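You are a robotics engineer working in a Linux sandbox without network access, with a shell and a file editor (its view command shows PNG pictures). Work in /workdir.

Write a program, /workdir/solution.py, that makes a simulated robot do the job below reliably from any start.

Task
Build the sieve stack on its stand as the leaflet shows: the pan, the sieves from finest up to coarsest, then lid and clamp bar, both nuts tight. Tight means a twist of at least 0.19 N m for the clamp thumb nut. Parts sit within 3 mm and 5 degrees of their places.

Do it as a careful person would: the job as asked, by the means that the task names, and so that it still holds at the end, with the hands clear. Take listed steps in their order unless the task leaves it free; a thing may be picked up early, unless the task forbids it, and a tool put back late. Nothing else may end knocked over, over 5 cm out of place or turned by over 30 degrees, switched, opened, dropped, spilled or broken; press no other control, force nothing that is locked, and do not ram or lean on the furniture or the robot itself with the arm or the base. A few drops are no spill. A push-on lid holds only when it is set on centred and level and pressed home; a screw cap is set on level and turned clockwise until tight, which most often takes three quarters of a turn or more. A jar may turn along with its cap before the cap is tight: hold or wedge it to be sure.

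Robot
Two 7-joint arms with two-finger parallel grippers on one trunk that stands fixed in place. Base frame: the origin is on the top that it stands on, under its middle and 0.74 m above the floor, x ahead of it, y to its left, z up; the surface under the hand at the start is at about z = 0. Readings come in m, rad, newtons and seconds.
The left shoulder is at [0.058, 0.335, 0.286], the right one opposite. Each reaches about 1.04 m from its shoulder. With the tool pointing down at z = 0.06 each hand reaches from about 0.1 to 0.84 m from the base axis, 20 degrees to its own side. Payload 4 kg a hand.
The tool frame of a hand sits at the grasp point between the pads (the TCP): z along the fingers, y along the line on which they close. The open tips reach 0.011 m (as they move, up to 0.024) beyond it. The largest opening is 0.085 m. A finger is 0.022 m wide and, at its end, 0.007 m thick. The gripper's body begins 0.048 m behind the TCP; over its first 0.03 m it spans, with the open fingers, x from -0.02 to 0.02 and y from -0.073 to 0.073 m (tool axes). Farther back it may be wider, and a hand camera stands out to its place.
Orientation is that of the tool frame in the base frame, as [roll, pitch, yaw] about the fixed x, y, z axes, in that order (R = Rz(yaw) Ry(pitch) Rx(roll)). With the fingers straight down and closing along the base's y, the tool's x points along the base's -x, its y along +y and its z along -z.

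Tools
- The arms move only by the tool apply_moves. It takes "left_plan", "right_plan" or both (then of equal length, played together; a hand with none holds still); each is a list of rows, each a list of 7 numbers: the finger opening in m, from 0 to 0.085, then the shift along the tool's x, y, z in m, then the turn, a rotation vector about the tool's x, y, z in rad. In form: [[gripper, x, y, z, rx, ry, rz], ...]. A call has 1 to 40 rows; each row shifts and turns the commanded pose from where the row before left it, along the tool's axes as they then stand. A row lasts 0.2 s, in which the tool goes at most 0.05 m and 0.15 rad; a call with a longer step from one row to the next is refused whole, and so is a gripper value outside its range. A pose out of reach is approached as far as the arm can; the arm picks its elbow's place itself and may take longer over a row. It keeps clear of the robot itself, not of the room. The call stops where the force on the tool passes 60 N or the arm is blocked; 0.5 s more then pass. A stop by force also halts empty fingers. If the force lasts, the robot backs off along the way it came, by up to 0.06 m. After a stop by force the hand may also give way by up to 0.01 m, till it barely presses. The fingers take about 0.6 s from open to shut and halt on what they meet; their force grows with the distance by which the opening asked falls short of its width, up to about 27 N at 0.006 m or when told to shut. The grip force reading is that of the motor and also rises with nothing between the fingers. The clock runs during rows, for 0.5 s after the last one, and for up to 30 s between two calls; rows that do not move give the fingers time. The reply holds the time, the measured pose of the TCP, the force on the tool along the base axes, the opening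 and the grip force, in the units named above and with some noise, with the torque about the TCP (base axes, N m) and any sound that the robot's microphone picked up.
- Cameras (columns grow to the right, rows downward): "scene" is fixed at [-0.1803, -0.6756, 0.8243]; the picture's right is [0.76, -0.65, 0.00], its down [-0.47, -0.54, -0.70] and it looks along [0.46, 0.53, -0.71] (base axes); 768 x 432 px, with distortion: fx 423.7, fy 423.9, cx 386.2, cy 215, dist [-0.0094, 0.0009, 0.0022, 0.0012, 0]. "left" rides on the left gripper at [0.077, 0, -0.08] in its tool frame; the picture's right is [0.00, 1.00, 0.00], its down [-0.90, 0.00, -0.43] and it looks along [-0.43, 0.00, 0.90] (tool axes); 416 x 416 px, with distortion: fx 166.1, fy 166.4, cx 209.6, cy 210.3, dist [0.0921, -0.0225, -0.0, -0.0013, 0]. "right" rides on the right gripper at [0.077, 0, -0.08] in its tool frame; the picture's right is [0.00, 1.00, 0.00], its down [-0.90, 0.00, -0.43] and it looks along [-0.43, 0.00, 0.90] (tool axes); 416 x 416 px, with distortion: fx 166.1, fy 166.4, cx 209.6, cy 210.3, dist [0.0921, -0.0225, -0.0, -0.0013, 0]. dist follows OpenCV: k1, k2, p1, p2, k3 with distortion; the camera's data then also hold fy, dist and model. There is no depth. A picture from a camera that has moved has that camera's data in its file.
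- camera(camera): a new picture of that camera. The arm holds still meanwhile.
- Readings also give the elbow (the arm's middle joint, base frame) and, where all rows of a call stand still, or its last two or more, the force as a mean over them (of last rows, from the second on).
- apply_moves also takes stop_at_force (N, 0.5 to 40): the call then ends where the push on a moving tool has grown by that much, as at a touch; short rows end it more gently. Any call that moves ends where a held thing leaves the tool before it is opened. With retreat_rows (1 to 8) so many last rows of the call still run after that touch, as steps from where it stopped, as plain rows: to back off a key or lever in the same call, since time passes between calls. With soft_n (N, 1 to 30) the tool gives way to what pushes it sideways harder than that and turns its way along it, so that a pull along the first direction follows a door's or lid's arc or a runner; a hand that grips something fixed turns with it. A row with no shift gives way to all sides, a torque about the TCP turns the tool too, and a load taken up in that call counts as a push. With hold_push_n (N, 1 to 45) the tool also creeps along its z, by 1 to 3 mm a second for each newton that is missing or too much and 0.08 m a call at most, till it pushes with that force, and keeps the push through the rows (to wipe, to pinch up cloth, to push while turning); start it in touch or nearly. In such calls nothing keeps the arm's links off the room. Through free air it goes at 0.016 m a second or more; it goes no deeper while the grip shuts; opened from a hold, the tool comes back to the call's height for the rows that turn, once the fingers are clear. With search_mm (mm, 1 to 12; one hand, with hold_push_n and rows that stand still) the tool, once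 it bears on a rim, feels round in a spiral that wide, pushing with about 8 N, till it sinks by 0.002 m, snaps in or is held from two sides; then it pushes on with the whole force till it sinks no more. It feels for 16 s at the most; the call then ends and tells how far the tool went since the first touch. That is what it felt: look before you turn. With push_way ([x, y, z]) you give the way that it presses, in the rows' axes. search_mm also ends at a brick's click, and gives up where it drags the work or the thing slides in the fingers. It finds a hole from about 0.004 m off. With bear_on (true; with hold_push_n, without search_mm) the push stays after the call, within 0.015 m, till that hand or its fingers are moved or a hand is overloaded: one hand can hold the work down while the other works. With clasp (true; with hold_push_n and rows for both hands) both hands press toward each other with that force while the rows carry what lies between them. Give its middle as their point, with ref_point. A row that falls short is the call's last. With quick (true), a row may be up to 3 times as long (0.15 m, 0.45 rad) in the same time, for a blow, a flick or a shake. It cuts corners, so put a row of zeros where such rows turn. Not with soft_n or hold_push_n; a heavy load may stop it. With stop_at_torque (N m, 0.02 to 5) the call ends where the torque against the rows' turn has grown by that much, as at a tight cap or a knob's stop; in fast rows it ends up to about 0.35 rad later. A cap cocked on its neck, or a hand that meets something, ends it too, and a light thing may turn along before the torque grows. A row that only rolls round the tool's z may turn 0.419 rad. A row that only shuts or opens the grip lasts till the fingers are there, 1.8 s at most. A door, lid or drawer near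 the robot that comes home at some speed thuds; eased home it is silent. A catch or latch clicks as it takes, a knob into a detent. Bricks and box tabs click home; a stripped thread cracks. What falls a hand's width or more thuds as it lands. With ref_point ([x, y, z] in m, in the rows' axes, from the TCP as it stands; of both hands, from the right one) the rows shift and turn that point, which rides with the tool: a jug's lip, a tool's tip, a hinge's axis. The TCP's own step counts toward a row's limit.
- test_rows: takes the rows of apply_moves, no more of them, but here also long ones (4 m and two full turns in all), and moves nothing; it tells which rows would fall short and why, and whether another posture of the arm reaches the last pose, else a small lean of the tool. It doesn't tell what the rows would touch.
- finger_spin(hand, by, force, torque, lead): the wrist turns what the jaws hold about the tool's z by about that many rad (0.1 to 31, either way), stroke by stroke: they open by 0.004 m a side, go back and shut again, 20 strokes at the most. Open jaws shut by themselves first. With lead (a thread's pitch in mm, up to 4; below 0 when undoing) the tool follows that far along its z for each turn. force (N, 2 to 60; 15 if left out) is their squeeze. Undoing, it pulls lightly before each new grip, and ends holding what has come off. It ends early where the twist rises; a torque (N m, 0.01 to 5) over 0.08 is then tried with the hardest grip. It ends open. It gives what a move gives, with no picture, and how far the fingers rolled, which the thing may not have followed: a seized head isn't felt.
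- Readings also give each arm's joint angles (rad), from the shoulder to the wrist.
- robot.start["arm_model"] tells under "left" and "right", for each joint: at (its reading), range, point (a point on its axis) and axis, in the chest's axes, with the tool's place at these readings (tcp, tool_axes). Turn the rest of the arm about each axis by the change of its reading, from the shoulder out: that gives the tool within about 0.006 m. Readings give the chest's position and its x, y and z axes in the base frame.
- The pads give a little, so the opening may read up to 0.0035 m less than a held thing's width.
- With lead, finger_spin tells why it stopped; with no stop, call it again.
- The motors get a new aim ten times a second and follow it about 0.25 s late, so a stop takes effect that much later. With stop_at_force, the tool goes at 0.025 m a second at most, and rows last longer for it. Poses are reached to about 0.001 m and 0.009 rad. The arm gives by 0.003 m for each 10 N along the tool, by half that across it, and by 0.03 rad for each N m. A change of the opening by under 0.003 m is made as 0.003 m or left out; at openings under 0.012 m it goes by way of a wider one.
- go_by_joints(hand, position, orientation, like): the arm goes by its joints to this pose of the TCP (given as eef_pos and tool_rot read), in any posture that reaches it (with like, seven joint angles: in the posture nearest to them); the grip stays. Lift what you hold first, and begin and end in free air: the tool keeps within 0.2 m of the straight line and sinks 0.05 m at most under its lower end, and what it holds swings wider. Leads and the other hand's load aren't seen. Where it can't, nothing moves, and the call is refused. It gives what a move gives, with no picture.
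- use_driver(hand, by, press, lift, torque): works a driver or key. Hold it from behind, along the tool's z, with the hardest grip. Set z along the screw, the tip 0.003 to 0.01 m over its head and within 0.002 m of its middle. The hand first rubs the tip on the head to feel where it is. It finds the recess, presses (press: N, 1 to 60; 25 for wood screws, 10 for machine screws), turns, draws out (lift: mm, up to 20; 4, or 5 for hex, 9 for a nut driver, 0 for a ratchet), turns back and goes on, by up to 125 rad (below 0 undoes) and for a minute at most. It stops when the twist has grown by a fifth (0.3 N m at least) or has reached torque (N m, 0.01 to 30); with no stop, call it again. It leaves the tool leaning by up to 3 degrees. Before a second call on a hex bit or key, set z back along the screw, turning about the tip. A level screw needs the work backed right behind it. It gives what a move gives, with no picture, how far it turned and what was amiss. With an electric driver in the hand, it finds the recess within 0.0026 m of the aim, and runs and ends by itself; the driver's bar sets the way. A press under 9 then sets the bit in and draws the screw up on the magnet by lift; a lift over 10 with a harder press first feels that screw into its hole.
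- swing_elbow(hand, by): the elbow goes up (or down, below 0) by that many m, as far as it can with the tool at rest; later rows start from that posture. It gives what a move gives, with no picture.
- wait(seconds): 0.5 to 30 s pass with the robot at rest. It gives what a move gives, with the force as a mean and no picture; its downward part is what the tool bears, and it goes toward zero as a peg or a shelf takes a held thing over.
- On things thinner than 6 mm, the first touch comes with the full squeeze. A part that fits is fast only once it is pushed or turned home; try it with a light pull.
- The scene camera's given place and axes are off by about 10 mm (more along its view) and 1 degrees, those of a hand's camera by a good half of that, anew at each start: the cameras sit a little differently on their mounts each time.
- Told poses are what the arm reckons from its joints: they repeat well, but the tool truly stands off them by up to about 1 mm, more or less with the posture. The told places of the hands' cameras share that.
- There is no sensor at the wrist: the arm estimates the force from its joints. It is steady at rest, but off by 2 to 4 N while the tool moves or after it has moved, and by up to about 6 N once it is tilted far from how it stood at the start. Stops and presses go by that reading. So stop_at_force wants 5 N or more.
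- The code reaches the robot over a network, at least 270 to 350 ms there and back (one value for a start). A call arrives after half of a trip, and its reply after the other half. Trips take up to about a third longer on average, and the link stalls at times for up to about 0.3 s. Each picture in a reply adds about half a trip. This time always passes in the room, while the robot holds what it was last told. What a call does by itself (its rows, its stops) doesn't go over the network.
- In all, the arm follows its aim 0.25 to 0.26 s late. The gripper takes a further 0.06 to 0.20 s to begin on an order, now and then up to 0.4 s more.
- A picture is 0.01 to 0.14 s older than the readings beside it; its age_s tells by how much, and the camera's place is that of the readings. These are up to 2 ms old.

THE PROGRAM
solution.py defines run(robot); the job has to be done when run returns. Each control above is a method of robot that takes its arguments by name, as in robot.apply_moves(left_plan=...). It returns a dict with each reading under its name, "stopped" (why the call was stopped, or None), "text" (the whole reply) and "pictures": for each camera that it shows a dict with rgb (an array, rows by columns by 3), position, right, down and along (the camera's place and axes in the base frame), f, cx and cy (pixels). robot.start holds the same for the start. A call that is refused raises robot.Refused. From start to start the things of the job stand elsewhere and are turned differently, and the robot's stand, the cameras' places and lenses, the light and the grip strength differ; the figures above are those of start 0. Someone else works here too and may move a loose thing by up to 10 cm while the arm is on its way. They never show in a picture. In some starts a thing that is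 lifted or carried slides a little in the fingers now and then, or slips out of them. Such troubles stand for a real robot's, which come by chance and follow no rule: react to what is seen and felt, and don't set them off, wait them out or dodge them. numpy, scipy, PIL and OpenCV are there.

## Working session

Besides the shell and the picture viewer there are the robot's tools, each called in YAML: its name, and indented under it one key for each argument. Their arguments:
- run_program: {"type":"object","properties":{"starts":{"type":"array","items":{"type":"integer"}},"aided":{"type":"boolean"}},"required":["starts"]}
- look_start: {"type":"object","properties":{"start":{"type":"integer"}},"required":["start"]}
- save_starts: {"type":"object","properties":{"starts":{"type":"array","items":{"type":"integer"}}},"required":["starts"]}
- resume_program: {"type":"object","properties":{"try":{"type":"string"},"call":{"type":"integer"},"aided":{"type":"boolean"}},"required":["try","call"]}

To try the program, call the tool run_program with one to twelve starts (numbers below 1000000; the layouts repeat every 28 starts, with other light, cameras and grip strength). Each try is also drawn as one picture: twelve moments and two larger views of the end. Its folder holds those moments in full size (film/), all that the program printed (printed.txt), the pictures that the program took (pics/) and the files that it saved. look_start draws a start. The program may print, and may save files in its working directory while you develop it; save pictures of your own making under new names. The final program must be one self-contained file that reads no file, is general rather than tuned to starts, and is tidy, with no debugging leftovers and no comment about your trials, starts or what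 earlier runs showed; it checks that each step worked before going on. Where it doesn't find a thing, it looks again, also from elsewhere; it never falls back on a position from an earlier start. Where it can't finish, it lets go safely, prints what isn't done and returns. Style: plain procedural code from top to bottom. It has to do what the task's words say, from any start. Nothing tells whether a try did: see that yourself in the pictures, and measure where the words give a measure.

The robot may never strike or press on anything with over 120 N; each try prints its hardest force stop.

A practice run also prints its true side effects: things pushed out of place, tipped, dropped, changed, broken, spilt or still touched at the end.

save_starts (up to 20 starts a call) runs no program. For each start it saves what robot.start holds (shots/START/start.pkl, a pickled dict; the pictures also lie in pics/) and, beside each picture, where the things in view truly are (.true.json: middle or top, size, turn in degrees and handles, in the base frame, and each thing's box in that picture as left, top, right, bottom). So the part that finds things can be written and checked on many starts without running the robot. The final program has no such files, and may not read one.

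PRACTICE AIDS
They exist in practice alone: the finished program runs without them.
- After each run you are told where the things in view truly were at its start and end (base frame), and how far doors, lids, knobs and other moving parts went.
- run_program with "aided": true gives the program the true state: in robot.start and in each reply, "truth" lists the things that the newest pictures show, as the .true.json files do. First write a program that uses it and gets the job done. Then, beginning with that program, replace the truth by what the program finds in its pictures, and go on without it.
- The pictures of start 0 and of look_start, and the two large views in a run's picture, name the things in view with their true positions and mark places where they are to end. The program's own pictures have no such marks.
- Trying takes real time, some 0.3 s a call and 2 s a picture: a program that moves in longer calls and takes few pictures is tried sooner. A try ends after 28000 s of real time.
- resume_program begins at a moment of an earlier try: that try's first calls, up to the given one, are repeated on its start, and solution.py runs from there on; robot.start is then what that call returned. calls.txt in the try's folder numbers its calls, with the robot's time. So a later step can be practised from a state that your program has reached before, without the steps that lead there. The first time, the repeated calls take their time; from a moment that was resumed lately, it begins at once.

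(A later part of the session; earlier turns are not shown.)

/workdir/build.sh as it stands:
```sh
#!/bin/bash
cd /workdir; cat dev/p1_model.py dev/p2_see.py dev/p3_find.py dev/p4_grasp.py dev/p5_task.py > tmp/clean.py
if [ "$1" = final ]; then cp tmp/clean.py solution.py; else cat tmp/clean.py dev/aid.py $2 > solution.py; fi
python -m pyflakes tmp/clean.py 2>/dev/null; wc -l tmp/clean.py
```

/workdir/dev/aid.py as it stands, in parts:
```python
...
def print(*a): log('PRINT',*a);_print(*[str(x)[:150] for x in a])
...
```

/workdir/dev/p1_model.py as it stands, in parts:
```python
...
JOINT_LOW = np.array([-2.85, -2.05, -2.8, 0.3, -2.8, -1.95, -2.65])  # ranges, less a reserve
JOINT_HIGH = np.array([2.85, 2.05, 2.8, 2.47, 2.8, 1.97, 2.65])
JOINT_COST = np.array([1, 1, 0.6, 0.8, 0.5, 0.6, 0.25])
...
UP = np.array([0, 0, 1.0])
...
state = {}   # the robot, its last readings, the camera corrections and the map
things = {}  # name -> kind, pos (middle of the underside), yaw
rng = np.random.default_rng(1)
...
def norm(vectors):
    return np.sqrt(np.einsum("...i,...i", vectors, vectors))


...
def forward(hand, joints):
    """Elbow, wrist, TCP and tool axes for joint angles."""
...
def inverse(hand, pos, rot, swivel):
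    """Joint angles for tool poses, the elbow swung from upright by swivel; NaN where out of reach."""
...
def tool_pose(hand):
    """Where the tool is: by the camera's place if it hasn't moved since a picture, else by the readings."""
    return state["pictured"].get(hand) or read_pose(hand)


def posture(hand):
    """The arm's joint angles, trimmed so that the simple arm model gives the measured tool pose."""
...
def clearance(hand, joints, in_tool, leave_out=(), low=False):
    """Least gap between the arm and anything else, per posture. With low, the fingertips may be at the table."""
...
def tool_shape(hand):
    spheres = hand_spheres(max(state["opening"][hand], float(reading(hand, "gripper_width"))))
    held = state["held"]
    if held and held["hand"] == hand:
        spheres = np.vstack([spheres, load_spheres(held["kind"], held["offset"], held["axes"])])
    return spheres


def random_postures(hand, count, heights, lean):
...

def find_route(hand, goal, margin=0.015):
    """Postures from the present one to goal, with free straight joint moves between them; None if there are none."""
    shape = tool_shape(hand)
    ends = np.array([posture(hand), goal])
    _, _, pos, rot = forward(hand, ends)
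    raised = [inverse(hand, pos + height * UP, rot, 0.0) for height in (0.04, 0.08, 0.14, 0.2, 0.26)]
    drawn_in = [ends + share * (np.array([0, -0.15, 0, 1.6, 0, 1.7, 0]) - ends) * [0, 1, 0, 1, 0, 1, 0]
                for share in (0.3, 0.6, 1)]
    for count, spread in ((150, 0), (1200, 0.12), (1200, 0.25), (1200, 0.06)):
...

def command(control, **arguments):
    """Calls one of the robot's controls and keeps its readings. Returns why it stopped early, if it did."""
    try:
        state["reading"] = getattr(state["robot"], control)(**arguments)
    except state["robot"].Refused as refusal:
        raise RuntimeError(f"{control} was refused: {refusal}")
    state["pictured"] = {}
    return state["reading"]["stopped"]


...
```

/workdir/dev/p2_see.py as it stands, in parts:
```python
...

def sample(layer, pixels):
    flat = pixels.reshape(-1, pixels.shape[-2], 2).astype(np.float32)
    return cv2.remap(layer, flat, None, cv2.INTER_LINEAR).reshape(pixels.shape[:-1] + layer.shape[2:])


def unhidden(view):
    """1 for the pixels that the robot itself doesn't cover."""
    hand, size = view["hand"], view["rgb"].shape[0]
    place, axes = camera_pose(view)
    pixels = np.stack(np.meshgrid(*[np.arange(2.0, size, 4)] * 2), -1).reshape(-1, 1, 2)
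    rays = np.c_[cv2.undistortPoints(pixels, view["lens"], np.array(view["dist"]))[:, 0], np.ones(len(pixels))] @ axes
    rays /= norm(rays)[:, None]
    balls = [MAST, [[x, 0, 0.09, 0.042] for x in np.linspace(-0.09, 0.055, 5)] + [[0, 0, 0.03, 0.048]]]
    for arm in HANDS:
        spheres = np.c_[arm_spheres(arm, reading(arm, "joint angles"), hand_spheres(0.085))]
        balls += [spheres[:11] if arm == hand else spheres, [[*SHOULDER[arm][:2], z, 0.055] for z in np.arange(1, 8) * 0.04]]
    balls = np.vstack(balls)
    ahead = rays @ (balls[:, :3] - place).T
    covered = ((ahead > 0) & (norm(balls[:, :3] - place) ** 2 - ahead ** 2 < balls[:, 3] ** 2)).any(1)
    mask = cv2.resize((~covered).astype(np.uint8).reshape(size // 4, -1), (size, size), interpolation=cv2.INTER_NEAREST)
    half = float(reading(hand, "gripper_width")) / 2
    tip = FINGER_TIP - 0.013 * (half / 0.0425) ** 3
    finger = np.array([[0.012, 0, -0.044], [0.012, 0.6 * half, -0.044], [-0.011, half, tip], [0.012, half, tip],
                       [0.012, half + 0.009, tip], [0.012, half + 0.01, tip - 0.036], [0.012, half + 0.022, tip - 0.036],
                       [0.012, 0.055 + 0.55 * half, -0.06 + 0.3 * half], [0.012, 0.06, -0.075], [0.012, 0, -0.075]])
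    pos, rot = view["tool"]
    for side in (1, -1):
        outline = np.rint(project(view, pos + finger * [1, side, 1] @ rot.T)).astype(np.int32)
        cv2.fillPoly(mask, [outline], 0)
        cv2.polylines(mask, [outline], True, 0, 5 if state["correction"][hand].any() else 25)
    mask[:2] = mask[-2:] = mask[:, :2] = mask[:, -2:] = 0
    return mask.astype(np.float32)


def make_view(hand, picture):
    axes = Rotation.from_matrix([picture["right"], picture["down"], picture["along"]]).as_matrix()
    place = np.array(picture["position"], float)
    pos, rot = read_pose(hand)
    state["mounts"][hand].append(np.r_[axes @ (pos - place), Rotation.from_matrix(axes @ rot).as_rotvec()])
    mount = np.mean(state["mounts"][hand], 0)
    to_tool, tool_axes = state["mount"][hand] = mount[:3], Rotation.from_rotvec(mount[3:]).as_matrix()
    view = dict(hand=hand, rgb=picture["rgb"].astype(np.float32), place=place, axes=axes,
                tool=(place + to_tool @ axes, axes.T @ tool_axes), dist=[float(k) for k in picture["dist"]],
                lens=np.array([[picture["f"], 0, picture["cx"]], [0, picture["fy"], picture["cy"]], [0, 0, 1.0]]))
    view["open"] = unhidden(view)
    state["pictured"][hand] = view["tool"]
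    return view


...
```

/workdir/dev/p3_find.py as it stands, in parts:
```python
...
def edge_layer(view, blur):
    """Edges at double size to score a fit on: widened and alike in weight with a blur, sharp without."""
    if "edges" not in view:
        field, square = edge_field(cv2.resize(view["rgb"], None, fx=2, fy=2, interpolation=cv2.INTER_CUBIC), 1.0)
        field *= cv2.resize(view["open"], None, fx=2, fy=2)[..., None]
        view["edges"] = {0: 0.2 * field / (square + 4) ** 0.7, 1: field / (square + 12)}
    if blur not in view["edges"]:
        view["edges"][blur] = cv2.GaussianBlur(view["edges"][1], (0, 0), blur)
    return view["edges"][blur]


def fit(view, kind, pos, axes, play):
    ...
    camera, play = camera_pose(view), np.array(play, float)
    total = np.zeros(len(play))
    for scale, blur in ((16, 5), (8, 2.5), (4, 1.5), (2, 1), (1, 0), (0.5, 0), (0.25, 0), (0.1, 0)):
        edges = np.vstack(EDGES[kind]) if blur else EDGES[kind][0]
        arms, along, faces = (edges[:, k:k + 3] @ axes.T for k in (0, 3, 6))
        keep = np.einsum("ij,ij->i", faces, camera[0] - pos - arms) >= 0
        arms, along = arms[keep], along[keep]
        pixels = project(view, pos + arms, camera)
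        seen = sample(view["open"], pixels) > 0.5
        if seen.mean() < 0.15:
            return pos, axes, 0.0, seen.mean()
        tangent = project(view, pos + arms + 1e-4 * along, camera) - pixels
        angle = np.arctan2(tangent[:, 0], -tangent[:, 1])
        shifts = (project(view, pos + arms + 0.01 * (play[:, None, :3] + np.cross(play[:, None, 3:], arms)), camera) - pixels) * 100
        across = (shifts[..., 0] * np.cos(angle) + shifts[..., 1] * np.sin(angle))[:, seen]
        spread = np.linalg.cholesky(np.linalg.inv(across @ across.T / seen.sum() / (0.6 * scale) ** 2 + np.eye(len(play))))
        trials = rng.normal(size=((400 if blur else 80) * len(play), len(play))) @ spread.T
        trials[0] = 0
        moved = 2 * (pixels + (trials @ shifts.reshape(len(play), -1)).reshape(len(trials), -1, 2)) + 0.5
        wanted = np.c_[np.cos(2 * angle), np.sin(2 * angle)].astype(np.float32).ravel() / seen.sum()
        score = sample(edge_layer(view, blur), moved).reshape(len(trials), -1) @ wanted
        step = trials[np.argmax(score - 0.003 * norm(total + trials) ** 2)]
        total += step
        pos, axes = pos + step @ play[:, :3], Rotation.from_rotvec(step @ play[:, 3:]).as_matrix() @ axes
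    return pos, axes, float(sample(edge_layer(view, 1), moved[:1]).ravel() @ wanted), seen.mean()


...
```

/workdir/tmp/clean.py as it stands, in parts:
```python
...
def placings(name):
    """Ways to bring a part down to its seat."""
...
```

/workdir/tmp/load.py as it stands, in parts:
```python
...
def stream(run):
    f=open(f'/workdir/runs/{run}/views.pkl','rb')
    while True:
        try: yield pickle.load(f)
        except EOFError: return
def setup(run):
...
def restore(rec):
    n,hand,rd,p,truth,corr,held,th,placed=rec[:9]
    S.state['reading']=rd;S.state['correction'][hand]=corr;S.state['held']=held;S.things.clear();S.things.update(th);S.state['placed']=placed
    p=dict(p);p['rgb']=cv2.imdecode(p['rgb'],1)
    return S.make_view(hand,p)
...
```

```bash
cd /workdir && cat dev/p5_task.py
```

```text
# ------------------------------------------------------------------ taking a part

def track(view, name):
    """Corrects the place of a part from a close picture; raises if it isn't there."""
    thing = things[name]
    pos, axes, match, _ = fit(view, thing["kind"], thing["pos"], turn(2, thing["yaw"]),
                              level_play(0.005, 0.04 * (thing["kind"] == "bar")))
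    if match < 0.55 or norm(pos - thing["pos"]) > 0.015:
        raise RuntimeError(f"the {name} isn't where it was seen")
    thing.update(pos=pos, yaw=yaw_of(axes))


def check_identity(view, name):
    """Makes sure from close up that a ring is the right one, and sets the names right if it isn't."""
    misfits = dict(zip(ROUND, round_misfits(view, table_pixels(view), things[name]["pos"])))
    best = min(RINGS[len(state["placed"]):], key=misfits.get)
    if misfits[name] > misfits[best] + 0.3:
        things[name], things[best] = things[best], things[name]
        raise RuntimeError(f"what was taken for the {name} is the {best}")


def fit_in_hand(view, offset, axes):
    """Fits the held part's edges in the ways that it can slide. Returns its offset and axes in the tool frame."""
    kind, (pos, rot) = state["held"]["kind"], view["tool"]
    across = np.cross(rot[:, 1], UP)
    shifts = [0.003 * UP, (0.0007 if kind == "nut" else 0.002) * across, 0.0004 * rot[:, 1]]
    turns = [0.06 * rot[:, 1], 0.015 * across, 0.008 * UP][:3 if kind == "bar" else 2]
    play = [[*shift, 0, 0, 0] for shift in shifts] + [[0, 0, 0, *spin] for spin in turns]
    part, axes, match, _ = fit(view, kind, pos + rot @ offset, rot @ axes, play)
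    if match < 0.4:
        raise RuntimeError(f"the {state['held']['name']} doesn't show where it should in the fingers")
    return (part - pos) @ rot, rot.T @ axes


def check_grip(view):
    """Follows the held part if it has slid in the fingers."""
    held, (pos, rot) = state["held"], view["tool"]
    before, now = held["seen"], fit_in_hand(view, *held["seen"])
    old, new = (project(view, pos + (offset + EDGES[held["kind"]][0][:, :3] @ axes.T) @ rot.T) for offset, axes in (before, now))
    if np.percentile(norm(new - old), 75) > 1.2:
        change = now[1] @ before[1].T
        held.update(offset=now[0] + change @ (held["offset"] - before[0]), axes=change @ held["axes"], seen=now)


def take_hold(name, way):
    """Grips a part where it lies."""
    hand, thing = way["hand"], things[name]
    kind, yaw = thing["kind"], way["yaw"] - thing["yaw"]
    park(HANDS[hand == "left"])
    set_fingers(hand, OPENING[kind])
    travel(hand, way["joints"])
    state["low"] = hand
    for height in (0.028, 0):
        view = take_picture(hand)
        track(view, name)
        if kind == "ring" and height:
            check_identity(view, name)
        pos, rot = grip_pose(kind, thing["pos"], thing["yaw"] + yaw, way["hold"], way["lean"])
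        if not height:
            move(hand, pos + 0.026 * UP, rot)
        if move(hand, pos + height * UP, rot, step=0.02 if height else 0.005, **({} if height else {"stop_at_force": 8})):
            raise RuntimeError(f"the fingers met something over the {name}")
    width = set_fingers(hand, 0.0)
    if abs(width - HELD_WIDTH[kind]) > 0.003:
        raise RuntimeError(f"the fingers shut to {width:.4f} m on the {name}")
    view = take_picture(hand)
    track(view, name)
    pos, rot = view["tool"]
    offset, axes = (thing["pos"] - pos) @ rot, rot.T @ turn(2, thing["yaw"])
    state["held"] = dict(way, name=name, kind=kind, width=width, offset=offset, axes=axes, seen=(offset, axes))
    del things[name]
    state["held"]["seen"] = fit_in_hand(view, offset, axes)


def pick_up(name, way):
    take_hold(name, way)
    rise(way["hand"], HOVER)
    state["low"] = None


# ------------------------------------------------------------------ putting it down

def level_pose(way, pos):
    """Tool pose that has the held part level at pos."""
    held = state["held"]
    rot = pointing_down(way["yaw"], way["lean"])
    rot = Rotation.align_vectors([UP], [rot @ held["axes"][:, 2]])[0].as_matrix() @ rot
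    if held["kind"] == "bar":
        rot = turn(2, wrap(way["yaw"] - yaw_of(rot @ held["axes"]), np.pi)) @ rot
    return pos - rot @ held["offset"], rot


def held_place():
    pos, rot = tool_pose(state["held"]["hand"])
    return pos + rot @ state["held"]["offset"]


def line_up(way, pos):
    """Brings the held part exactly to pos close by, correcting by pictures."""
    hand = way["hand"]
    for last in (False, False, False, True):
        check_grip(take_picture(hand))
        tcp, rot = level_pose(way, pos)
        askew = Rotation.from_matrix(tool_pose(hand)[1] @ rot.T).magnitude()
        if last or (norm((held_place() - pos) * [1, 1, 0.3]) < 0.0004 and askew < 0.005):
            return
        move(hand, tcp, rot, step=0.01)


def lower(way, pos, step=0.002, force=6):
    """Lowers the held part toward pos till it touches. Returns whether it did."""
    return bool(move(way["hand"], *level_pose(way, pos), step=step, stop_at_force=force))


def let_go():
    held, pos = state["held"], held_place()
    things[held["name"]] = dict(kind=held["kind"], pos=pos, yaw=yaw_of(tool_pose(held["hand"])[1] @ held["axes"]))
    state["held"] = None
    set_fingers(held["hand"], OPENING[held["kind"]])


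def withdraw():
    """Lifts a hand that is down among the parts straight up into the open."""
    hand = state["low"]
    if hand:
        pos = tool_pose(hand)[0]
        at_stand = prism_distance(pos * [1, 1, 0], prisms(ORDER)[:1])[0] < 0.01
        rise(hand, max((0.3 if at_stand else 0.11) - pos[2], 0.01))
        state["low"] = None


def free_spots(kind):
    """Bare places on the table with room for a part, those near the stand first."""
    places = level_points(GRID[::16, ::16].reshape(-1, 2), 0.01).astype(float)
    room = np.minimum(prism_distance(places, prisms()).min(1),
                      np.minimum(map_value(state["to_tall"], places), -map_value(state["to_table"], places) - 0.03))
    places = places[room > sum(OUTLINE[kind][:3:2]) + 0.025] * [1, 1, 0]
    return places[np.argsort(norm(places - things["stand"]["pos"]))]


def resting_ways(hand, name, spot):
    return [dict(way, spot=spot) for way in approaches(hand, name, spot, ALL_ROUND, HOVER, [name])]


def set_down(way):
    """Sets the held part on the free spot of way."""
    hand, name = way["hand"], state["held"]["name"]
    travel(hand, way["joints"])
    state["low"] = hand
    check_grip(take_picture(hand))
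    move(hand, *level_pose(way, way["spot"] + 0.035 * UP))
    lower(way, way["spot"] - 0.008 * UP, 0.003)
    let_go()
    things[name]["pos"][2] = 0
    withdraw()


def put_back():
    """Sets the held part down on the nearest free spot."""
    held = state["held"]
    spots = free_spots(held["kind"])
    for spot in spots[np.argsort(norm(spots - held_place()))][:40]:
        pairs = pair_up([held], resting_ways(held["hand"], held["name"], spot))
        if pairs:
            return set_down(pairs[0][1])
    raise RuntimeError(f"no place to set the {held['name']} down")


def hand_over(name, picks, puts):
    """Moves a part to a spot on the table from which one hand can both take it and seat it."""
    thing = things[name]
    for spot in free_spots(thing["kind"])[:60]:
        pairs = pair_up(picks, [way for hand in {pick["hand"] for pick in picks} for way in resting_ways(hand, name, spot)])
        if pairs:
            things[name] = dict(thing, pos=spot, yaw=pairs[0][1]["yaw"])
            onward = pair_up(pickings(name), puts)
            things[name] = thing
            if onward:
                pick_up(name, pairs[0][0])
                return set_down(pairs[0][1])
    raise RuntimeError(f"no way to bring the {name} to the stand")


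# ------------------------------------------------------------------ measuring the stand

def look_down_on(way, point, height):
    """A picture of point from above, with the arm standing much as it does in way."""
    hand = way["hand"]
    park(HANDS[hand == "left"])
    for yaws, lean in (([way["yaw"]], way["lean"]), (ALL_ROUND, way["lean"]), (ALL_ROUND, 0)):
        for sight in (0.03, -0.12):
            options = postures_over(hand, point, height, yaws, lean, (sight, 0))
            if len(options):
                travel(hand, nearest(options, way["joints"]))
                return take_picture(hand)
    raise RuntimeError("no free view of the stand")


def find_top(view):
    """The middle of the uppermost rim on the stand, as this picture shows it."""
    name = ([name for name in state["placed"] if name in ROUND] or ["stand"])[-1]
    top, stand = things[name], things["stand"]
    pos, axes, match, _ = fit(view, top["kind"], top["pos"], turn(2, top["yaw"]),
                              level_play(0.003, 0.03) if top is stand else level_play(0.001))
    if match > 0.42 and norm(pos - top["pos"]) < (0.012 if top is stand else 0.003):
        top.update(pos=pos, yaw=yaw_of(axes))
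        return pos
    steps = level_points(np.stack(np.meshgrid(*[np.arange(-4, 5) * 0.03] * 2), -1).reshape(-1, 2), 0)
    rims = [fit(view, "lid" if name == "lid" else "ring", top["pos"] + step, np.eye(3), level_play(0.012)) for step in steps]
    pos, axes, match, _ = max((fit(view, "stand", rim[0] * [1, 1, 0], turn(2, stand["yaw"] + yaw), level_play(0.003, 0.1))
                               for rim in sorted(rims, key=lambda rim: -rim[2])[:8] for yaw in np.arange(-3, 4) * 0.25),
                              key=lambda result: result[2])
    if match < 0.3:
        raise RuntimeError("the stand doesn't show where it should")
    for name in state["placed"]:
        things[name]["pos"][:2] = pos[:2]
    stand.update(pos=pos, yaw=yaw_of(axes))
    raise RuntimeError("the stand has been moved")


def find_rod(way, index):
    """The place of a rod, measured on its tip from straight above, and the picture."""
    rod = rod_places()[index]
    view = look_down_on(way, rod + ROD_TOP * UP, 0.285)
    pos, _, match, _ = fit(view, "rod", rod, np.eye(3), level_play(0.002))
    if match < 0.5:
        raise RuntimeError("a rod doesn't show where it should")
    return pos, view


def measure_rods(way):
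    first, second = (find_rod(way, index)[0] for index in (0, 1))
    if abs(norm(first - second) - 2 * ROD_SPAN) > 0.002:
        raise RuntimeError("the rods weren't measured well")
    things["stand"].update(pos=(first + second) / 2, yaw=np.arctan2(*(first - second)[1::-1]))


def rests_at(view, name, seat):
    """Whether the picture shows the part level and at its seat."""
    thing = things[name]
    play = level_play(0.0015, height=0.001) if name in NUTS else np.diag([0.002, 0.002, 0.002, 0.03, 0.03, 0.005])
    pos, axes, match, _ = fit(view, thing["kind"], seat, turn(2, thing["yaw"]), play)
    return match > 0.5 and norm((pos - seat) * [1, 1, 0.7]) < 0.003 and axes[2, 2] > np.cos(0.04)


# ------------------------------------------------------------------ building the stack

# Where to try next, in steps from the aim, when a part doesn't go in.
SEARCH = np.vstack([np.zeros(3), np.zeros(3), circle(1, 0, 6)[:, :3], circle(1.8, 0, 8)[:, :3]])


def centre_and_let_go(way):
    """Slides the held, nested part to the stand's axis within its play and leaves it there."""
    name = state["held"]["name"]
    seat = seat_of(name)
    line_up(way, np.r_[seat[:2], held_place()[2] + 0.0005])
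    let_go()
    things[name]["pos"] = seat
    if not rests_at(take_picture(way["hand"]), name, seat):
        raise RuntimeError(f"the {name} doesn't sit right")


def seat_round(name, way):
    """Nests the held pan, sieve or lid on top of the stack."""
    hand = way["hand"]
    view = look_down_on(way, seat_of(name), forward(hand, way["joints"])[2][2])
    rim = find_top(view)
    check_grip(view)
    seat = seat_of(name)
    aim = seat + (rim - seat) * [0.6, 0.6, 0]
    travel(hand, way["joints"])
    state["low"] = hand
    move(hand, *level_pose(way, aim + way["top"] * UP))
    if lower(way, aim + 0.013 * UP, 0.01, 10):
        raise RuntimeError(f"the {name} met something on its way down")
    for offset in SEARCH:
        line_up(way, aim + 0.0015 * offset + 0.013 * UP)
        lower(way, aim + 0.0015 * offset - 0.004 * UP)
        if held_place()[2] < seat[2] + 0.0025:
            return centre_and_let_go(way)
        rise(hand, 0.008)
    raise RuntimeError(f"the {name} doesn't go in")


def centre_lid(way):
    """Sees to it that the lid's knob stands midway between the rods, where the bar's hole will come."""
    for _ in range(4):
        measure_rods(way)
        seat = seat_of("lid")
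        if norm(find_top(look_down_on(way, seat + LID_TOP * UP, 0.285)) - seat) < 0.0007:
            return
        grip = min(placings("lid"), key=lambda one: 9 * (one["hand"] != way["hand"]) + one["cost"]
                   + abs(wrap(one["yaw"] - way["yaw"])))
        state["placed"].remove("lid")
        take_hold("lid", grip)
        centre_and_let_go(grip)
        state["placed"].append("lid")
        withdraw()


def seat_bar(way):
    """Threads the held bar on both rods and lays it on the lid."""
    hand, seat = way["hand"], seat_of("bar")
    aim = (seat + things["lid"]["pos"]) * [0.5, 0.5, 0]
    way = dict(way, yaw=way["yaw"] + wrap(things["stand"]["yaw"] - way["yaw"], np.pi))
    travel(hand, way["joints"])
    state["low"] = hand
    check_grip(take_picture(hand))
    move(hand, *level_pose(way, aim + (ROD_TOP + 0.005) * UP))
    for offset in SEARCH:
        line_up(way, aim + 0.0008 * offset + (ROD_TOP + 0.005) * UP)
        lower(way, aim + 0.0008 * offset + (ROD_TOP - 0.012) * UP)
        if held_place()[2] < ROD_TOP - 0.01:
            break
        move(hand, *level_pose(way, np.r_[held_place()[:2], ROD_TOP + 0.005]), step=0.005)
    else:
        raise RuntimeError("the bar doesn't go over the rods and the knob")
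    lower(way, np.r_[held_place()[:2], seat[2] - 0.004], force=9)
    if held_place()[2] > seat[2] + 0.0025:
        raise RuntimeError("the bar sticks on the rods")
    let_go()
    if not rests_at(take_picture(hand), "bar", seat):
        raise RuntimeError("the bar doesn't sit right")


def seat_nut(name, way):
    """Sets the held nut on its rod, down to the start of the thread."""
    hand = way["hand"]
    rod, view = find_rod(way, NUTS.index(name))
    check_grip(view)
    tip = rod + ROD_TOP * UP
    travel(hand, way["joints"])
    state["low"] = hand
    move(hand, *level_pose(way, tip + 0.006 * UP))
    for offset in SEARCH:
        line_up(way, tip + 0.001 * offset + 0.004 * UP)
        lower(way, tip + 0.001 * offset - 0.016 * UP)
        if abs(held_place()[2] - THREAD_TOP) < 0.003:
            break
        move(hand, *level_pose(way, np.r_[held_place()[:2], ROD_TOP + 0.004]), step=0.005)
    else:
        raise RuntimeError(f"the {name} doesn't go over its rod")
    let_go()
    things[name]["pos"] = rod + THREAD_TOP * UP
    if not rests_at(take_picture(hand), name, things[name]["pos"]):
        raise RuntimeError(f"the {name} doesn't sit on its rod")


def install(name):
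    """One go at bringing a part from where it lies to its seat."""
    for _ in range(2):
        picks, puts = pickings(name), placings(name)
        pairs = pair_up(picks, puts)
        if pairs:
            break
        hand_over(name, picks, puts)
    else:
        raise RuntimeError(f"no way to bring the {name} to the stand")
    pick, put = pairs[0]
    if name == "lid":
        measure_rods(put)
    if name == "bar":
        centre_lid(put)
    pick_up(name, pick)
    if name == "bar":
        seat_bar(put)
    elif name in NUTS:
        seat_nut(name, put)
    else:
        seat_round(name, put)
    state["placed"].append(name)
    withdraw()


def recover(name):
    """After a mishap: frees the hands and finds the part again."""
    held = state["held"]
    around = things[name]["pos"] if name in things else held_place() if held else things["stand"]["pos"]
    if held and reading(held["hand"], "gripper_width") > 0.4 * held["width"]:
        withdraw()
        return put_back()
    state["held"] = None
    if state["low"]:
        set_fingers(state["low"], OPENING[kind_of(name)])
    withdraw()
    find_again(name, around)


def stack_up():
    mishaps = 0
    while len(state["placed"]) < len(ORDER):
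        name = ORDER[len(state["placed"])]
        try:
            if mishaps:
                recover(name)
            install(name)
            mishaps = 0
        except RuntimeError as trouble:
            mishaps += 1
            if mishaps > 7:
                raise
            print(f"{trouble}; trying again")


# ------------------------------------------------------------------ clamping

def over_nut(name):
    """Brings an open hand upright over a nut that sits on its rod. Returns the hand."""
    nut = things[name]
    ways = [way for hand in HANDS for way in approaches(hand, name, nut["pos"], ALL_ROUND, 0.045, state["placed"] + ["rods"])
            if way["lean"] == 0 and abs(way["joints"][6]) < 0.6]
    if not ways:
        raise RuntimeError(f"no way to turn the {name}")
    way = min(ways, key=lambda one: one["cost"] + norm((one["joints"] - reading(one["hand"], "joint angles")) * JOINT_COST))
    hand = way["hand"]
    set_fingers(hand, OPENING["nut"])
    view = look_down_on(way, nut["pos"] + NUT_TOP * UP, 0.295)
    pos, _, match, _ = fit(view, "nut", nut["pos"], np.eye(3), level_play(0.002))
    if match < 0.4:
        raise RuntimeError(f"the {name} doesn't show on its rod")
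    nut["pos"] = pos
    travel(hand, way["joints"])
    state["low"] = hand
    return hand, pointing_down(way["yaw"])


def screw_down(name, gap):
    """Turns a nut till it is gap above the bar, or with no gap till it is tight."""
    nut, (hand, rot) = things[name], over_nut(name)
    bar_top = seat_of(name)[2]
    for _ in range(8):
        move(hand, nut["pos"] + (GRIP_HEIGHT["nut"] + 0.0015) * UP, rot, step=0.01, stop_at_force=8)
        view = take_picture(hand)
        fit(view, "nut", nut["pos"], np.eye(3), level_play(0.0003, height=0.003))
        move(hand, nut["pos"] + (GRIP_HEIGHT["nut"] + 0.0015) * UP, rot)
        angle = 12.0 if not gap else min(2 * np.pi * (nut["pos"][2] - bar_top - gap) / THREAD_PITCH, 12.0)
        if angle < 1:
            break
        stop = command("finger_spin", hand=hand, by=angle, torque=TIGHT, lead=1000 * THREAD_PITCH)
        nut["pos"][2] -= THREAD_PITCH * state["reading"]["fingers rolled"] / (2 * np.pi)
        if stop:
            break
    fit(take_picture(hand), "nut", nut["pos"], np.eye(3), level_play(0.0003, height=0.003))
    withdraw()
    return stop


def clamp():
    screw_down(NUTS[0], 0.0008)
    for name in (NUTS[1], NUTS[0], NUTS[1]):
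        screw_down(name, 0)


# ------------------------------------------------------------------ the job

def begin(robot):
    things.clear()
    state.update(robot=robot, reading=robot.start, held=None, low=None, placed=[], pictured={}, table_tone={},
                 mount={}, mounts={hand: [] for hand in HANDS},
                 opening={hand: 0.085 for hand in HANDS}, correction={hand: np.zeros(6) for hand in HANDS})
    for layer, kind in (("bare", bool), ("footprint", bool), ("looks", int)):
        state[layer] = np.zeros(GRID.shape[:2], kind)
    for hand in HANDS:
        centres, radii = arm_spheres(hand, posture(hand), hand_spheres(0.085))
        for centre, radius in zip([SHOULDER[hand], *centres], [0.06, *radii]):
            state["footprint"] |= norm(GRID - centre[:2].astype(np.float32)) < radius


def get_bearings():
    """Maps the table, calibrates both hand cameras, and goes over the pictures again with them."""
    views = survey()
    for hand in HANDS:
        calibrate(hand)
    state["bare"][:] = False
    for view in views:
        add_to_map(view)
    identify([one for view in views for one in sightings(view)])
    update_map()


def run(robot):
    begin(robot)
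    try:
        get_bearings()
        stack_up()
        clamp()
    except RuntimeError as trouble:
        print(f"Stopped: {trouble}. Not done: {', '.join(ORDER[len(state['placed']):] + ['tightening'])}.")
    withdraw()
```

```bash
cd /workdir && cat tmp/load.py && cat tmp/a8.py && cat tmp/a9.py && grep -n "spin\|screw_down" runs/014_start2/log.txt | cut -c1-420 | tail -24
```

```text
import sys,pickle,cv2,numpy as np,importlib.util
sys.path.insert(0,'/workdir/tmp')
import clean as S
np.set_printoptions(precision=4,suppress=True,linewidth=170)
def stream(run):
    f=open(f'/workdir/runs/{run}/views.pkl','rb')
    while True:
        try: yield pickle.load(f)
        except EOFError: return
def setup(run):
    st=pickle.load(open(f'/workdir/runs/{run}/start.pkl','rb'))
    class R: start=st; Refused=Exception
    S.begin(R)
    for h in S.HANDS: S.table_pixels(S.make_view(h,st['pictures'][h]))
    try:
        s,th=pickle.load(open(f'/workdir/runs/{run}/map.pkl','rb'))
        S.state.update({k:(v.astype(np.float32) if k.startswith('to_') else v) for k,v in s.items()});S.things.update(th)
    except FileNotFoundError: pass
    return st
def restore(rec):
    n,hand,rd,p,truth,corr,held,th,placed=rec[:9]
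    S.state['reading']=rd;S.state['correction'][hand]=corr;S.state['held']=held;S.things.clear();S.things.update(th);S.state['placed']=placed
    p=dict(p);p['rgb']=cv2.imdecode(p['rgb'],1)
    return S.make_view(hand,p)
def overlay(view,items,path,scale=3,crop=None):
    im=cv2.resize(view['rgb'][...,::-1].clip(0,255).astype(np.uint8),None,fx=scale,fy=scale,interpolation=cv2.INTER_CUBIC)
    for (kind,pos,axes),col in zip(items,[(0,0,255),(0,255,0),(255,0,0),(0,255,255)]*5):
        for x,y in (S.project(view,pos+S.EDGES[kind][0][:,:3]@axes.T)+.5)*scale-.5: cv2.circle(im,(int(round(x)),int(round(y))),1,col,-1)
    if crop: im=im[crop[1]*scale:crop[3]*scale,crop[0]*scale:crop[2]*scale]
    if path: cv2.imwrite(path,im)
    return im
from load import *
import time
run='014_start7';setup(run)
for rec in stream(run):
    if rec[0]==439: v=restore(rec);break
h='right';S.state['opening'][h]=0
q=np.array([2.42,0.37,0.,2.21,0.36,0.6,1.21]);shape=S.tool_shape(h)
print(S.posture(h),S.clearance(h,q[None],shape),S.reading('left','joint angles'))
im=np.dstack([S.state['bare']*120+(S.state['to_table']<0)*60,0*S.state['bare'],(S.state['to_tall']<0)*255]).astype(np.uint8)
rng=np.random.default_rng(0);N=400000
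pos=np.c_[rng.uniform(-.3,.5,N),rng.uniform(-.6,.3,N),rng.uniform(.1,.6,N)]
j=S.inverse(h,pos,S.pointing_down(rng.uniform(-np.pi,np.pi,N),rng.uniform(-.3,.3,N)),rng.normal(0,.3,N));ok=~np.isnan(j).any(1);j,pos=j[ok][:40000],pos[ok][:40000]
c=np.concatenate([S.clearance(h,j[i:i+1000],shape) for i in range(0,len(j),1000)])
out=[]
for z0,z1 in((.1,.2),(.2,.35),(.35,.6)):
    I=im.copy()
    for p in pos[(c>.015)&(pos[:,2]>z0)&(pos[:,2]<z1)]: cv2.circle(I,tuple(((p[:2]-S.GRID[0,0])/S.CELL).astype(int).tolist()),1,(255,255,255),-1)
    out.append(I[::-1][200:700,50:450])
cv2.imwrite('o.png',np.hstack(out))
from load import *
import glob,sys
for d in sorted(sum([glob.glob('../runs/'+p) for p in sys.argv[1:]],[])):
    run=d.split('/')[-1];prev=None;n=0;picks=0
    for rec in stream(run):
        call,hand,rd,p,truth,corr,held,th,placed=rec[:9]
        if not held or held['hand']!=hand or not truth: prev=None;continue
        S.state['reading']=rd;pos,R=S.read_pose(hand)
        key={'ring':('sieve','pan')}.get(held['kind'],(held['kind'],));h={'ring':.0135,'lid':.016,'nut':.008,'bar':.006}[held['kind']]
        c=pos+R@(held['offset']+held['axes'][:,2]*h)
        T=[t for t in truth if t['name'].split()[-1] in key]
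        if not T: continue
        t=min(T,key=lambda t:S.norm(np.array(t['centre'])-c));o=(np.array(t['centre'])-pos)@R*1000
        if prev is None or call-prev[0]>25:
            first=(held['offset']+held['axes'][:,2]*h)*1000;picks+=1
            nominal=None
        else: first=prev[1]
        if S.norm(o-first)>1.9: print(run,call,held['name'],'lean',held['lean'],'true-first',(o-first).round(1),'tilt',t['tilt'],'w',rd[hand+'_gripper_width'],held['width']);first=o
        prev=(call,first)
    print(run,picks,'holds')
887: 1446.5 #744    fit screw_down nut d [0.4 0.5 0.5] r [0. 0. 0.] m 0.78 seen 1.00 err [-0.1  0.4  0.1] tilt 0
888: 1500.0 #746    spin {'hand': 'right', 'by': 12.0, 'torque': 0.3, 'lead': 1.25} {'stopped': None, 't': 1500.0, 'fingers rolled': 12.008, 'strokes': 5} [ 0.4132 -0.0913  0.2466] [-0.5   0.15  0.33]
889: 1500.0 #746     finger_spin STOP None ['fingers rolled: 12.008', 'strokes: 5']
890: 1506.1 #748    fit screw_down nut d [0.3 0.5 0.8] r [0. 0. 0.] m 0.61 seen 1.00 err [-0.2  0.4  1. ] tilt 0
891: 1559.2 #750    spin {'hand': 'right', 'by': 12.0, 'torque': 0.3, 'lead': 1.25} {'stopped': None, 't': 1559.2, 'fingers rolled': 12.008, 'strokes': 5} [ 0.4133 -0.0907  0.2442] [-0.22  0.    0.18]
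892: 1559.2 #750     finger_spin STOP None ['fingers rolled: 12.008', 'strokes: 5']
893: 1565.3 #752    fit screw_down nut d [0.4 0.1 1.1] r [0. 0. 0.] m 0.61 seen 1.00 err [-0.1 -0.   0.9] tilt 0
894: 1611.7 #754    spin {'hand': 'right', 'by': 12.0, 'torque': 0.3, 'lead': 1.25} {'stopped': 'the twist at the wrist rose to the torque asked for', 't': 1611.7, 'fingers rolled': 7.505, 'strokes': 5} [ 0.413  -0.0916  0.2423] [-0.33  0.25  0.25]
895: 1611.7 #754     finger_spin STOP the twist at the wrist rose to the torque asked for ['fingers rolled: 7.505', 'strokes: 5', 'stopped: the twist at the wrist rose to the torque asked for']
896: 1611.7 #755    fit screw_down nut d [ 0.3 -0.4  1.5] r [0. 0. 0.] m 0.65 seen 1.00 err [-0.2 -0.5  1.8] tilt 0
897: 1613.5 #756 screw_down second nut the twist at the wrist rose to the torque asked for [ 0.4135 -0.0911  0.2133] cpu 0.9
899: 1625.5 #763    fit screw_down nut d [0.4 0.3 0.3] r [0. 0. 0.] m 0.67 seen 1.00 err [-0.5  0.1  0.1] tilt 0
900: 1687.4 #765    spin {'hand': 'right', 'by': 12.0, 'torque': 0.3, 'lead': 1.25} {'stopped': None, 't': 1687.4, 'fingers rolled': 12.008, 'strokes': 7} [0.396  0.0838 0.2444] [-0.16  0.3   0.08]
901: 1687.4 #765     finger_spin STOP None ['fingers rolled: 12.008', 'strokes: 7']
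902: 1693.5 #767    fit screw_down nut d [0.5 0.  0.6] r [0. 0. 0.] m 0.65 seen 1.00 err [-0.4 -0.2  0. ] tilt 0
903: 1708.8 #769    spin {'hand': 'right', 'by': 12.0, 'torque': 0.3, 'lead': 1.25} {'stopped': 'the twist at the wrist rose to the torque asked for', 't': 1708.8, 'fingers rolled': 0.035, 'strokes': 2} [0.3974 0.084  0.244 ] [-0.45  0.09 -0.04]
904: 1708.8 #769     finger_spin STOP the twist at the wrist rose to the torque asked for ['fingers rolled: 0.035', 'strokes: 2', 'stopped: the twist at the wrist rose to the torque asked for']
905: 1708.8 #770    fit screw_down nut d [0.3 0.  0.7] r [0. 0. 0.] m 0.59 seen 1.00 err [-0.6 -0.1  0.1] tilt 0
906: 1710.7 #771 screw_down first nut the twist at the wrist rose to the torque asked for [0.3971 0.0838 0.2144] cpu 0.6
908: 1720.8 #778    fit screw_down nut d [0.4 0.  0.3] r [0. 0. 0.] m 0.57 seen 1.00 err [-0.8  0.3  0.7] tilt 0
909: 1735.9 #780    spin {'hand': 'right', 'by': 12.0, 'torque': 0.3, 'lead': 1.25} {'stopped': 'the twist at the wrist rose to the torque asked for', 't': 1735.9, 'fingers rolled': 0.384, 'strokes': 2} [ 0.4125 -0.0913  0.2424] [-0.26  0.19  0.17]
910: 1735.9 #780     finger_spin STOP the twist at the wrist rose to the torque asked for ['fingers rolled: 0.384', 'strokes: 2', 'stopped: the twist at the wrist rose to the torque asked for']
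911: 1735.9 #781    fit screw_down nut d [ 0.5 -0.   0.9] r [0. 0. 0.] m 0.64 seen 1.00 err [-0.7  0.3  1.1] tilt 0
912: 1737.9 #782 screw_down second nut the twist at the wrist rose to the torque asked for [ 0.4128 -0.0907  0.2133] cpu 0.4
```

```bash
cd /workdir && cp -r dev dev_bak3 && python - <<'EOF'
import re
p='dev/p1_model.py';s=open(p).read()
a=s.index('def find_route(');b=s.index('def command(')
new='''def joint_line(start, end):
    return np.linspace(start, end, int(norm((end - start) * JOINT_COST) / 0.03) + 3)


def shortest_route(hand, nodes, margin):
    """The shortest chain of free joint moves from the first posture to the second, by way of the others."""
    shape = tool_shape(hand)
    room = clearance(hand, nodes, shape)
    keep = (room > margin) | (np.arange(len(nodes)) < 2)
    nodes, room = nodes[keep][:260], np.minimum(room[keep][:260], margin) - 0.002
    cost = norm((nodes[:, None] - nodes) * JOINT_COST) + 0.1
    if state["held"]:
        height = forward(hand, nodes)[2][:, 2]
        cost *= 1 + 3 * (height[:, None] + height)
    free = set()
    for _ in range(500):
        total, before = dijkstra(cost, indices=0, return_predecessors=True)
        if np.isinf(total[1]):
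            break
        route = [1]
        while route[0]:
            route.insert(0, before[route[0]])
        for a, b in zip(route, route[1:]):
            if (a, b) not in free:
                line = joint_line(nodes[a], nodes[b])
                if any(clearance(hand, part, shape).min() < min(room[a], room[b]) for part in (line[1::5], line)):
                    cost[a, b] = cost[b, a] = 0
                    break
                free.add((a, b))
        else:
            return nodes[route]
    return None


def grow_route(hand, ends, margin):
    """Grows a tree of free joint moves from either end till the two meet. Returns the postures on that way."""
    shape, trees = tool_shape(hand), [[ends[:1]], [ends[1:]]]
    far_aims = random_postures(hand, 2000, (0.09, 0.55), (-0.3, 0.3))
    for count in range(1200):
        own, other = trees[count % 2], trees[1 - count % 2]
        close_aim = (own[rng.integers(len(own))][-1] + rng.normal(0, 0.2, 7)).clip(JOINT_LOW, JOINT_HIGH)
        aim = close_aim if rng.random() < 0.5 else rng.choice(far_aims)
        for tree in (own, other):
            branch = tree[np.argmin(norm((np.array([one[-1] for one in tree]) - aim) * JOINT_COST))]
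            line = joint_line(branch[-1], aim)[:None if tree is other else 20]
            room = clearance(hand, line, shape)
            reached = np.flatnonzero(np.logical_and.accumulate(room > min(room[0], margin) - 0.001) & (room > margin))
            if not reached.any():
                break
            aim = line[reached[-1]]
            tree.append(np.vstack([branch, aim]))
            if tree is other and reached[-1] == len(line) - 1:
                return np.vstack([own[-1][1:], other[-1][1:-1]])
    return ends[:0]


def find_route(hand, goal):
    """Postures from the present one to goal, with free straight joint moves between them; None if there are none."""
    ends = np.array([posture(hand), goal])
    _, _, pos, rot = forward(hand, ends)
    raised = [inverse(hand, pos + height * UP, rot, 0.0) for height in (0.04, 0.08, 0.14, 0.2, 0.26)]
    drawn_in = [ends + share * (np.array([0, -0.15, 0, 1.6, 0, 1.7, 0]) - ends) * [0, 1, 0, 1, 0, 1, 0]
                for share in (0.3, 0.6, 1)]
    for count, margin, grow in ((150, 0.015, False), (1200, 0.015, False), (60, 0.015, True), (60, 0.009, True)):
        extra = random_postures(hand, count, (0.09, 0.55), (0, 0))
        extra[:, 6] = rng.uniform(ends[:, 6].min() - 0.6, ends[:, 6].max() + 0.6, len(extra)).clip(-2.6, 2.6)
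        grown = grow_route(hand, ends, margin) if grow else ends[:0]
        route = shortest_route(hand, np.vstack([ends, grown, *raised, *drawn_in, extra]), margin)
        if route is not None:
            return route
    return None


'''
s=s[:a]+new+s[b:]
open(p,'w').write(s)

p='dev/p2_see.py';s=open(p).read()
s=s.replace('''def unhidden(view):
    """1 for the pixels that the robot itself doesn't cover."""''','''def sight_range(view):
    """How far each pixel sees before the robot itself is in the way, 9 m at the most."""''')
s=s.replace('''    covered = ((ahead > 0) & (norm(balls[:, :3] - place) ** 2 - ahead ** 2 < balls[:, 3] ** 2)).any(1)
    mask = cv2.resize((~covered).astype(np.uint8).reshape(size // 4, -1), (size, size), interpolation=cv2.INTER_NEAREST)
''','''    hit = (ahead > 0) & (norm(balls[:, :3] - place) ** 2 - ahead ** 2 < balls[:, 3] ** 2)
    mask = np.where(hit, ahead, 9).min(1).astype(np.float32).reshape(size // 4, -1).repeat(4, 0).repeat(4, 1)
''')
s=s.replace('''    mask[:2] = mask[-2:] = mask[:, :2] = mask[:, -2:] = 0
    return mask.astype(np.float32)
''','''    mask[:2] = mask[-2:] = mask[:, :2] = mask[:, -2:] = 0
    return mask
''')
s=s.replace('''    view["open"] = unhidden(view)
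''','''    view["range"] = sight_range(view)
    view["open"] = (view["range"] > 8).astype(np.float32)
''')
s=s.replace('''def sample(layer, pixels):
    flat = pixels.reshape(-1, pixels.shape[-2], 2).astype(np.float32)
    return cv2.remap(layer, flat, None, cv2.INTER_LINEAR)''','''def sample(layer, pixels, method=cv2.INTER_LINEAR):
    flat = pixels.reshape(-1, pixels.shape[-2], 2).astype(np.float32)
    return cv2.remap(layer, flat, None, method)''')
open(p,'w').write(s)

p='dev/p3_find.py';s=open(p).read()
s=s.replace('''        field *= cv2.resize(view["open"], None, fx=2, fy=2)[..., None]''','''        field *= cv2.resize(np.sign(view["range"]), None, fx=2, fy=2)[..., None]''')
s=s.replace('''        seen = sample(view["open"], pixels) > 0.5
        if seen.mean() < 0.15:''','''        seen = sample(view["range"], pixels, cv2.INTER_NEAREST) > norm(pos + arms - camera[0])
        if seen.mean() < 0.15:''')
s=s.replace('''        wanted = np.c_[np.cos(2 * angle), np.sin(2 * angle)].astype(np.float32).ravel() / seen.sum()''','''        wanted = (np.c_[np.cos(2 * angle), np.sin(2 * angle)] * seen[:, None] / seen.sum()).astype(np.float32).ravel()''')
open(p,'w').write(s)
EOF
./build.sh dev && cd tmp && cat > b1.py <<'EOF'
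from load import *
import time
run='014_start7';setup(run)
for rec in stream(run):
    if rec[0]==439: v=restore(rec);break
h='right';S.state['opening'][h]=0
print(S.state['held']['name'],S.things.keys())
q=np.array([2.42,0.37,0.,2.21,0.36,0.6,1.21]);shape=S.tool_shape(h)
p0,R=S.tool_pose(h);q0=S.posture(h);print(q0,p0)
puts=[w for w in S.placings('lid') if w['hand']==h and w['lean']==S.state['held']['lean']]
print(len(puts),puts[0]['joints'])
sw=np.linspace(-.7,.7,141);J=S.inverse(h,np.tile(p0,(141,1)),np.tile(R,(141,1,1)),sw);sw=sw[np.nanargmin(S.norm(J-q0))];print(sw)
for lift in (.02,.03,.04,.05,.07):
    q=S.inverse(h,p0+lift*S.UP,R,sw);c=S.clearance(h,q[None],shape)
    S.posture=lambda hand:q
    for k in range(2):
        t=time.process_time();r=S.find_route(h,puts[0]['joints']);print(lift,c,None if r is None else len(r),round(time.process_time()-t,1),None if r is None else S.forward(h,r)[2].round(2).tolist())
EOF
python b1.py
```

```text
1448 tmp/clean.py
lid dict_keys(['bar', 'first nut', 'second nut', 'stand', 'pan', 'purple', 'yellow', 'blue', 'orange', 'black', 'green', 'white', 'red'])
[ 2.3981  0.3461 -0.0682  2.2608  0.44    0.5478  1.3477] [-0.1423 -0.0836  0.1083]
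104 [ 0.8443  0.597  -0.      1.0638 -0.1406  1.6231 -0.7792]
-0.029999999999999916
0.02 [0.002] 5 1.6 [[-0.14, -0.08, 0.13], [-0.01, -0.21, 0.15], [0.18, -0.14, 0.2], [0.32, 0.02, 0.36], [0.36, 0.08, 0.3]]
0.02 [0.002] 6 1.6 [[-0.14, -0.08, 0.13], [-0.09, -0.17, 0.11], [0.01, -0.15, 0.08], [0.13, -0.14, 0.08], [0.47, -0.2, 0.22], [0.36, 0.08, 0.3]]
0.03 [0.0021] 6 1.9 [[-0.14, -0.08, 0.14], [-0.17, -0.06, 0.17], [-0.01, -0.21, 0.21], [0.13, -0.11, 0.17], [0.32, 0.02, 0.36], [0.36, 0.08, 0.3]]
0.03 [0.0021] 5 0.9 [[-0.14, -0.08, 0.14], [-0.14, -0.08, 0.18], [-0.06, -0.16, 0.15], [0.31, -0.19, 0.22], [0.36, 0.08, 0.3]]
0.04 [0.0053] 6 1.9 [[-0.14, -0.08, 0.15], [-0.08, -0.11, 0.2], [0.02, -0.12, 0.19], [0.07, -0.09, 0.21], [0.32, 0.02, 0.36], [0.36, 0.08, 0.3]]
0.04 [0.0053] 6 1.6 [[-0.14, -0.08, 0.15], [-0.14, -0.07, 0.18], [0.04, -0.18, 0.15], [0.21, -0.21, 0.21], [0.32, 0.02, 0.36], [0.36, 0.08, 0.3]]
0.05 [0.0119] 4 1.6 [[-0.14, -0.08, 0.16], [-0.03, -0.22, 0.2], [0.37, -0.32, 0.32], [0.36, 0.08, 0.3]]
0.05 [0.0119] 5 1.0 [[-0.14, -0.08, 0.16], [-0.09, -0.2, 0.15], [0.14, -0.13, 0.14], [0.37, -0.16, 0.22], [0.36, 0.08, 0.3]]
0.07 [0.0289] 4 2.4 [[-0.14, -0.08, 0.18], [0.0, -0.19, 0.22], [0.11, -0.15, 0.23], [0.36, 0.08, 0.3]]
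0.07 [0.0289] 7 1.7 [[-0.14, -0.08, 0.18], [-0.07, -0.19, 0.11], [0.01, -0.19, 0.09], [0.31, -0.11, 0.07], [0.45, -0.17, 0.11], [0.32, 0.02, 0.36], [0.36, 0.08, 0.3]]
```

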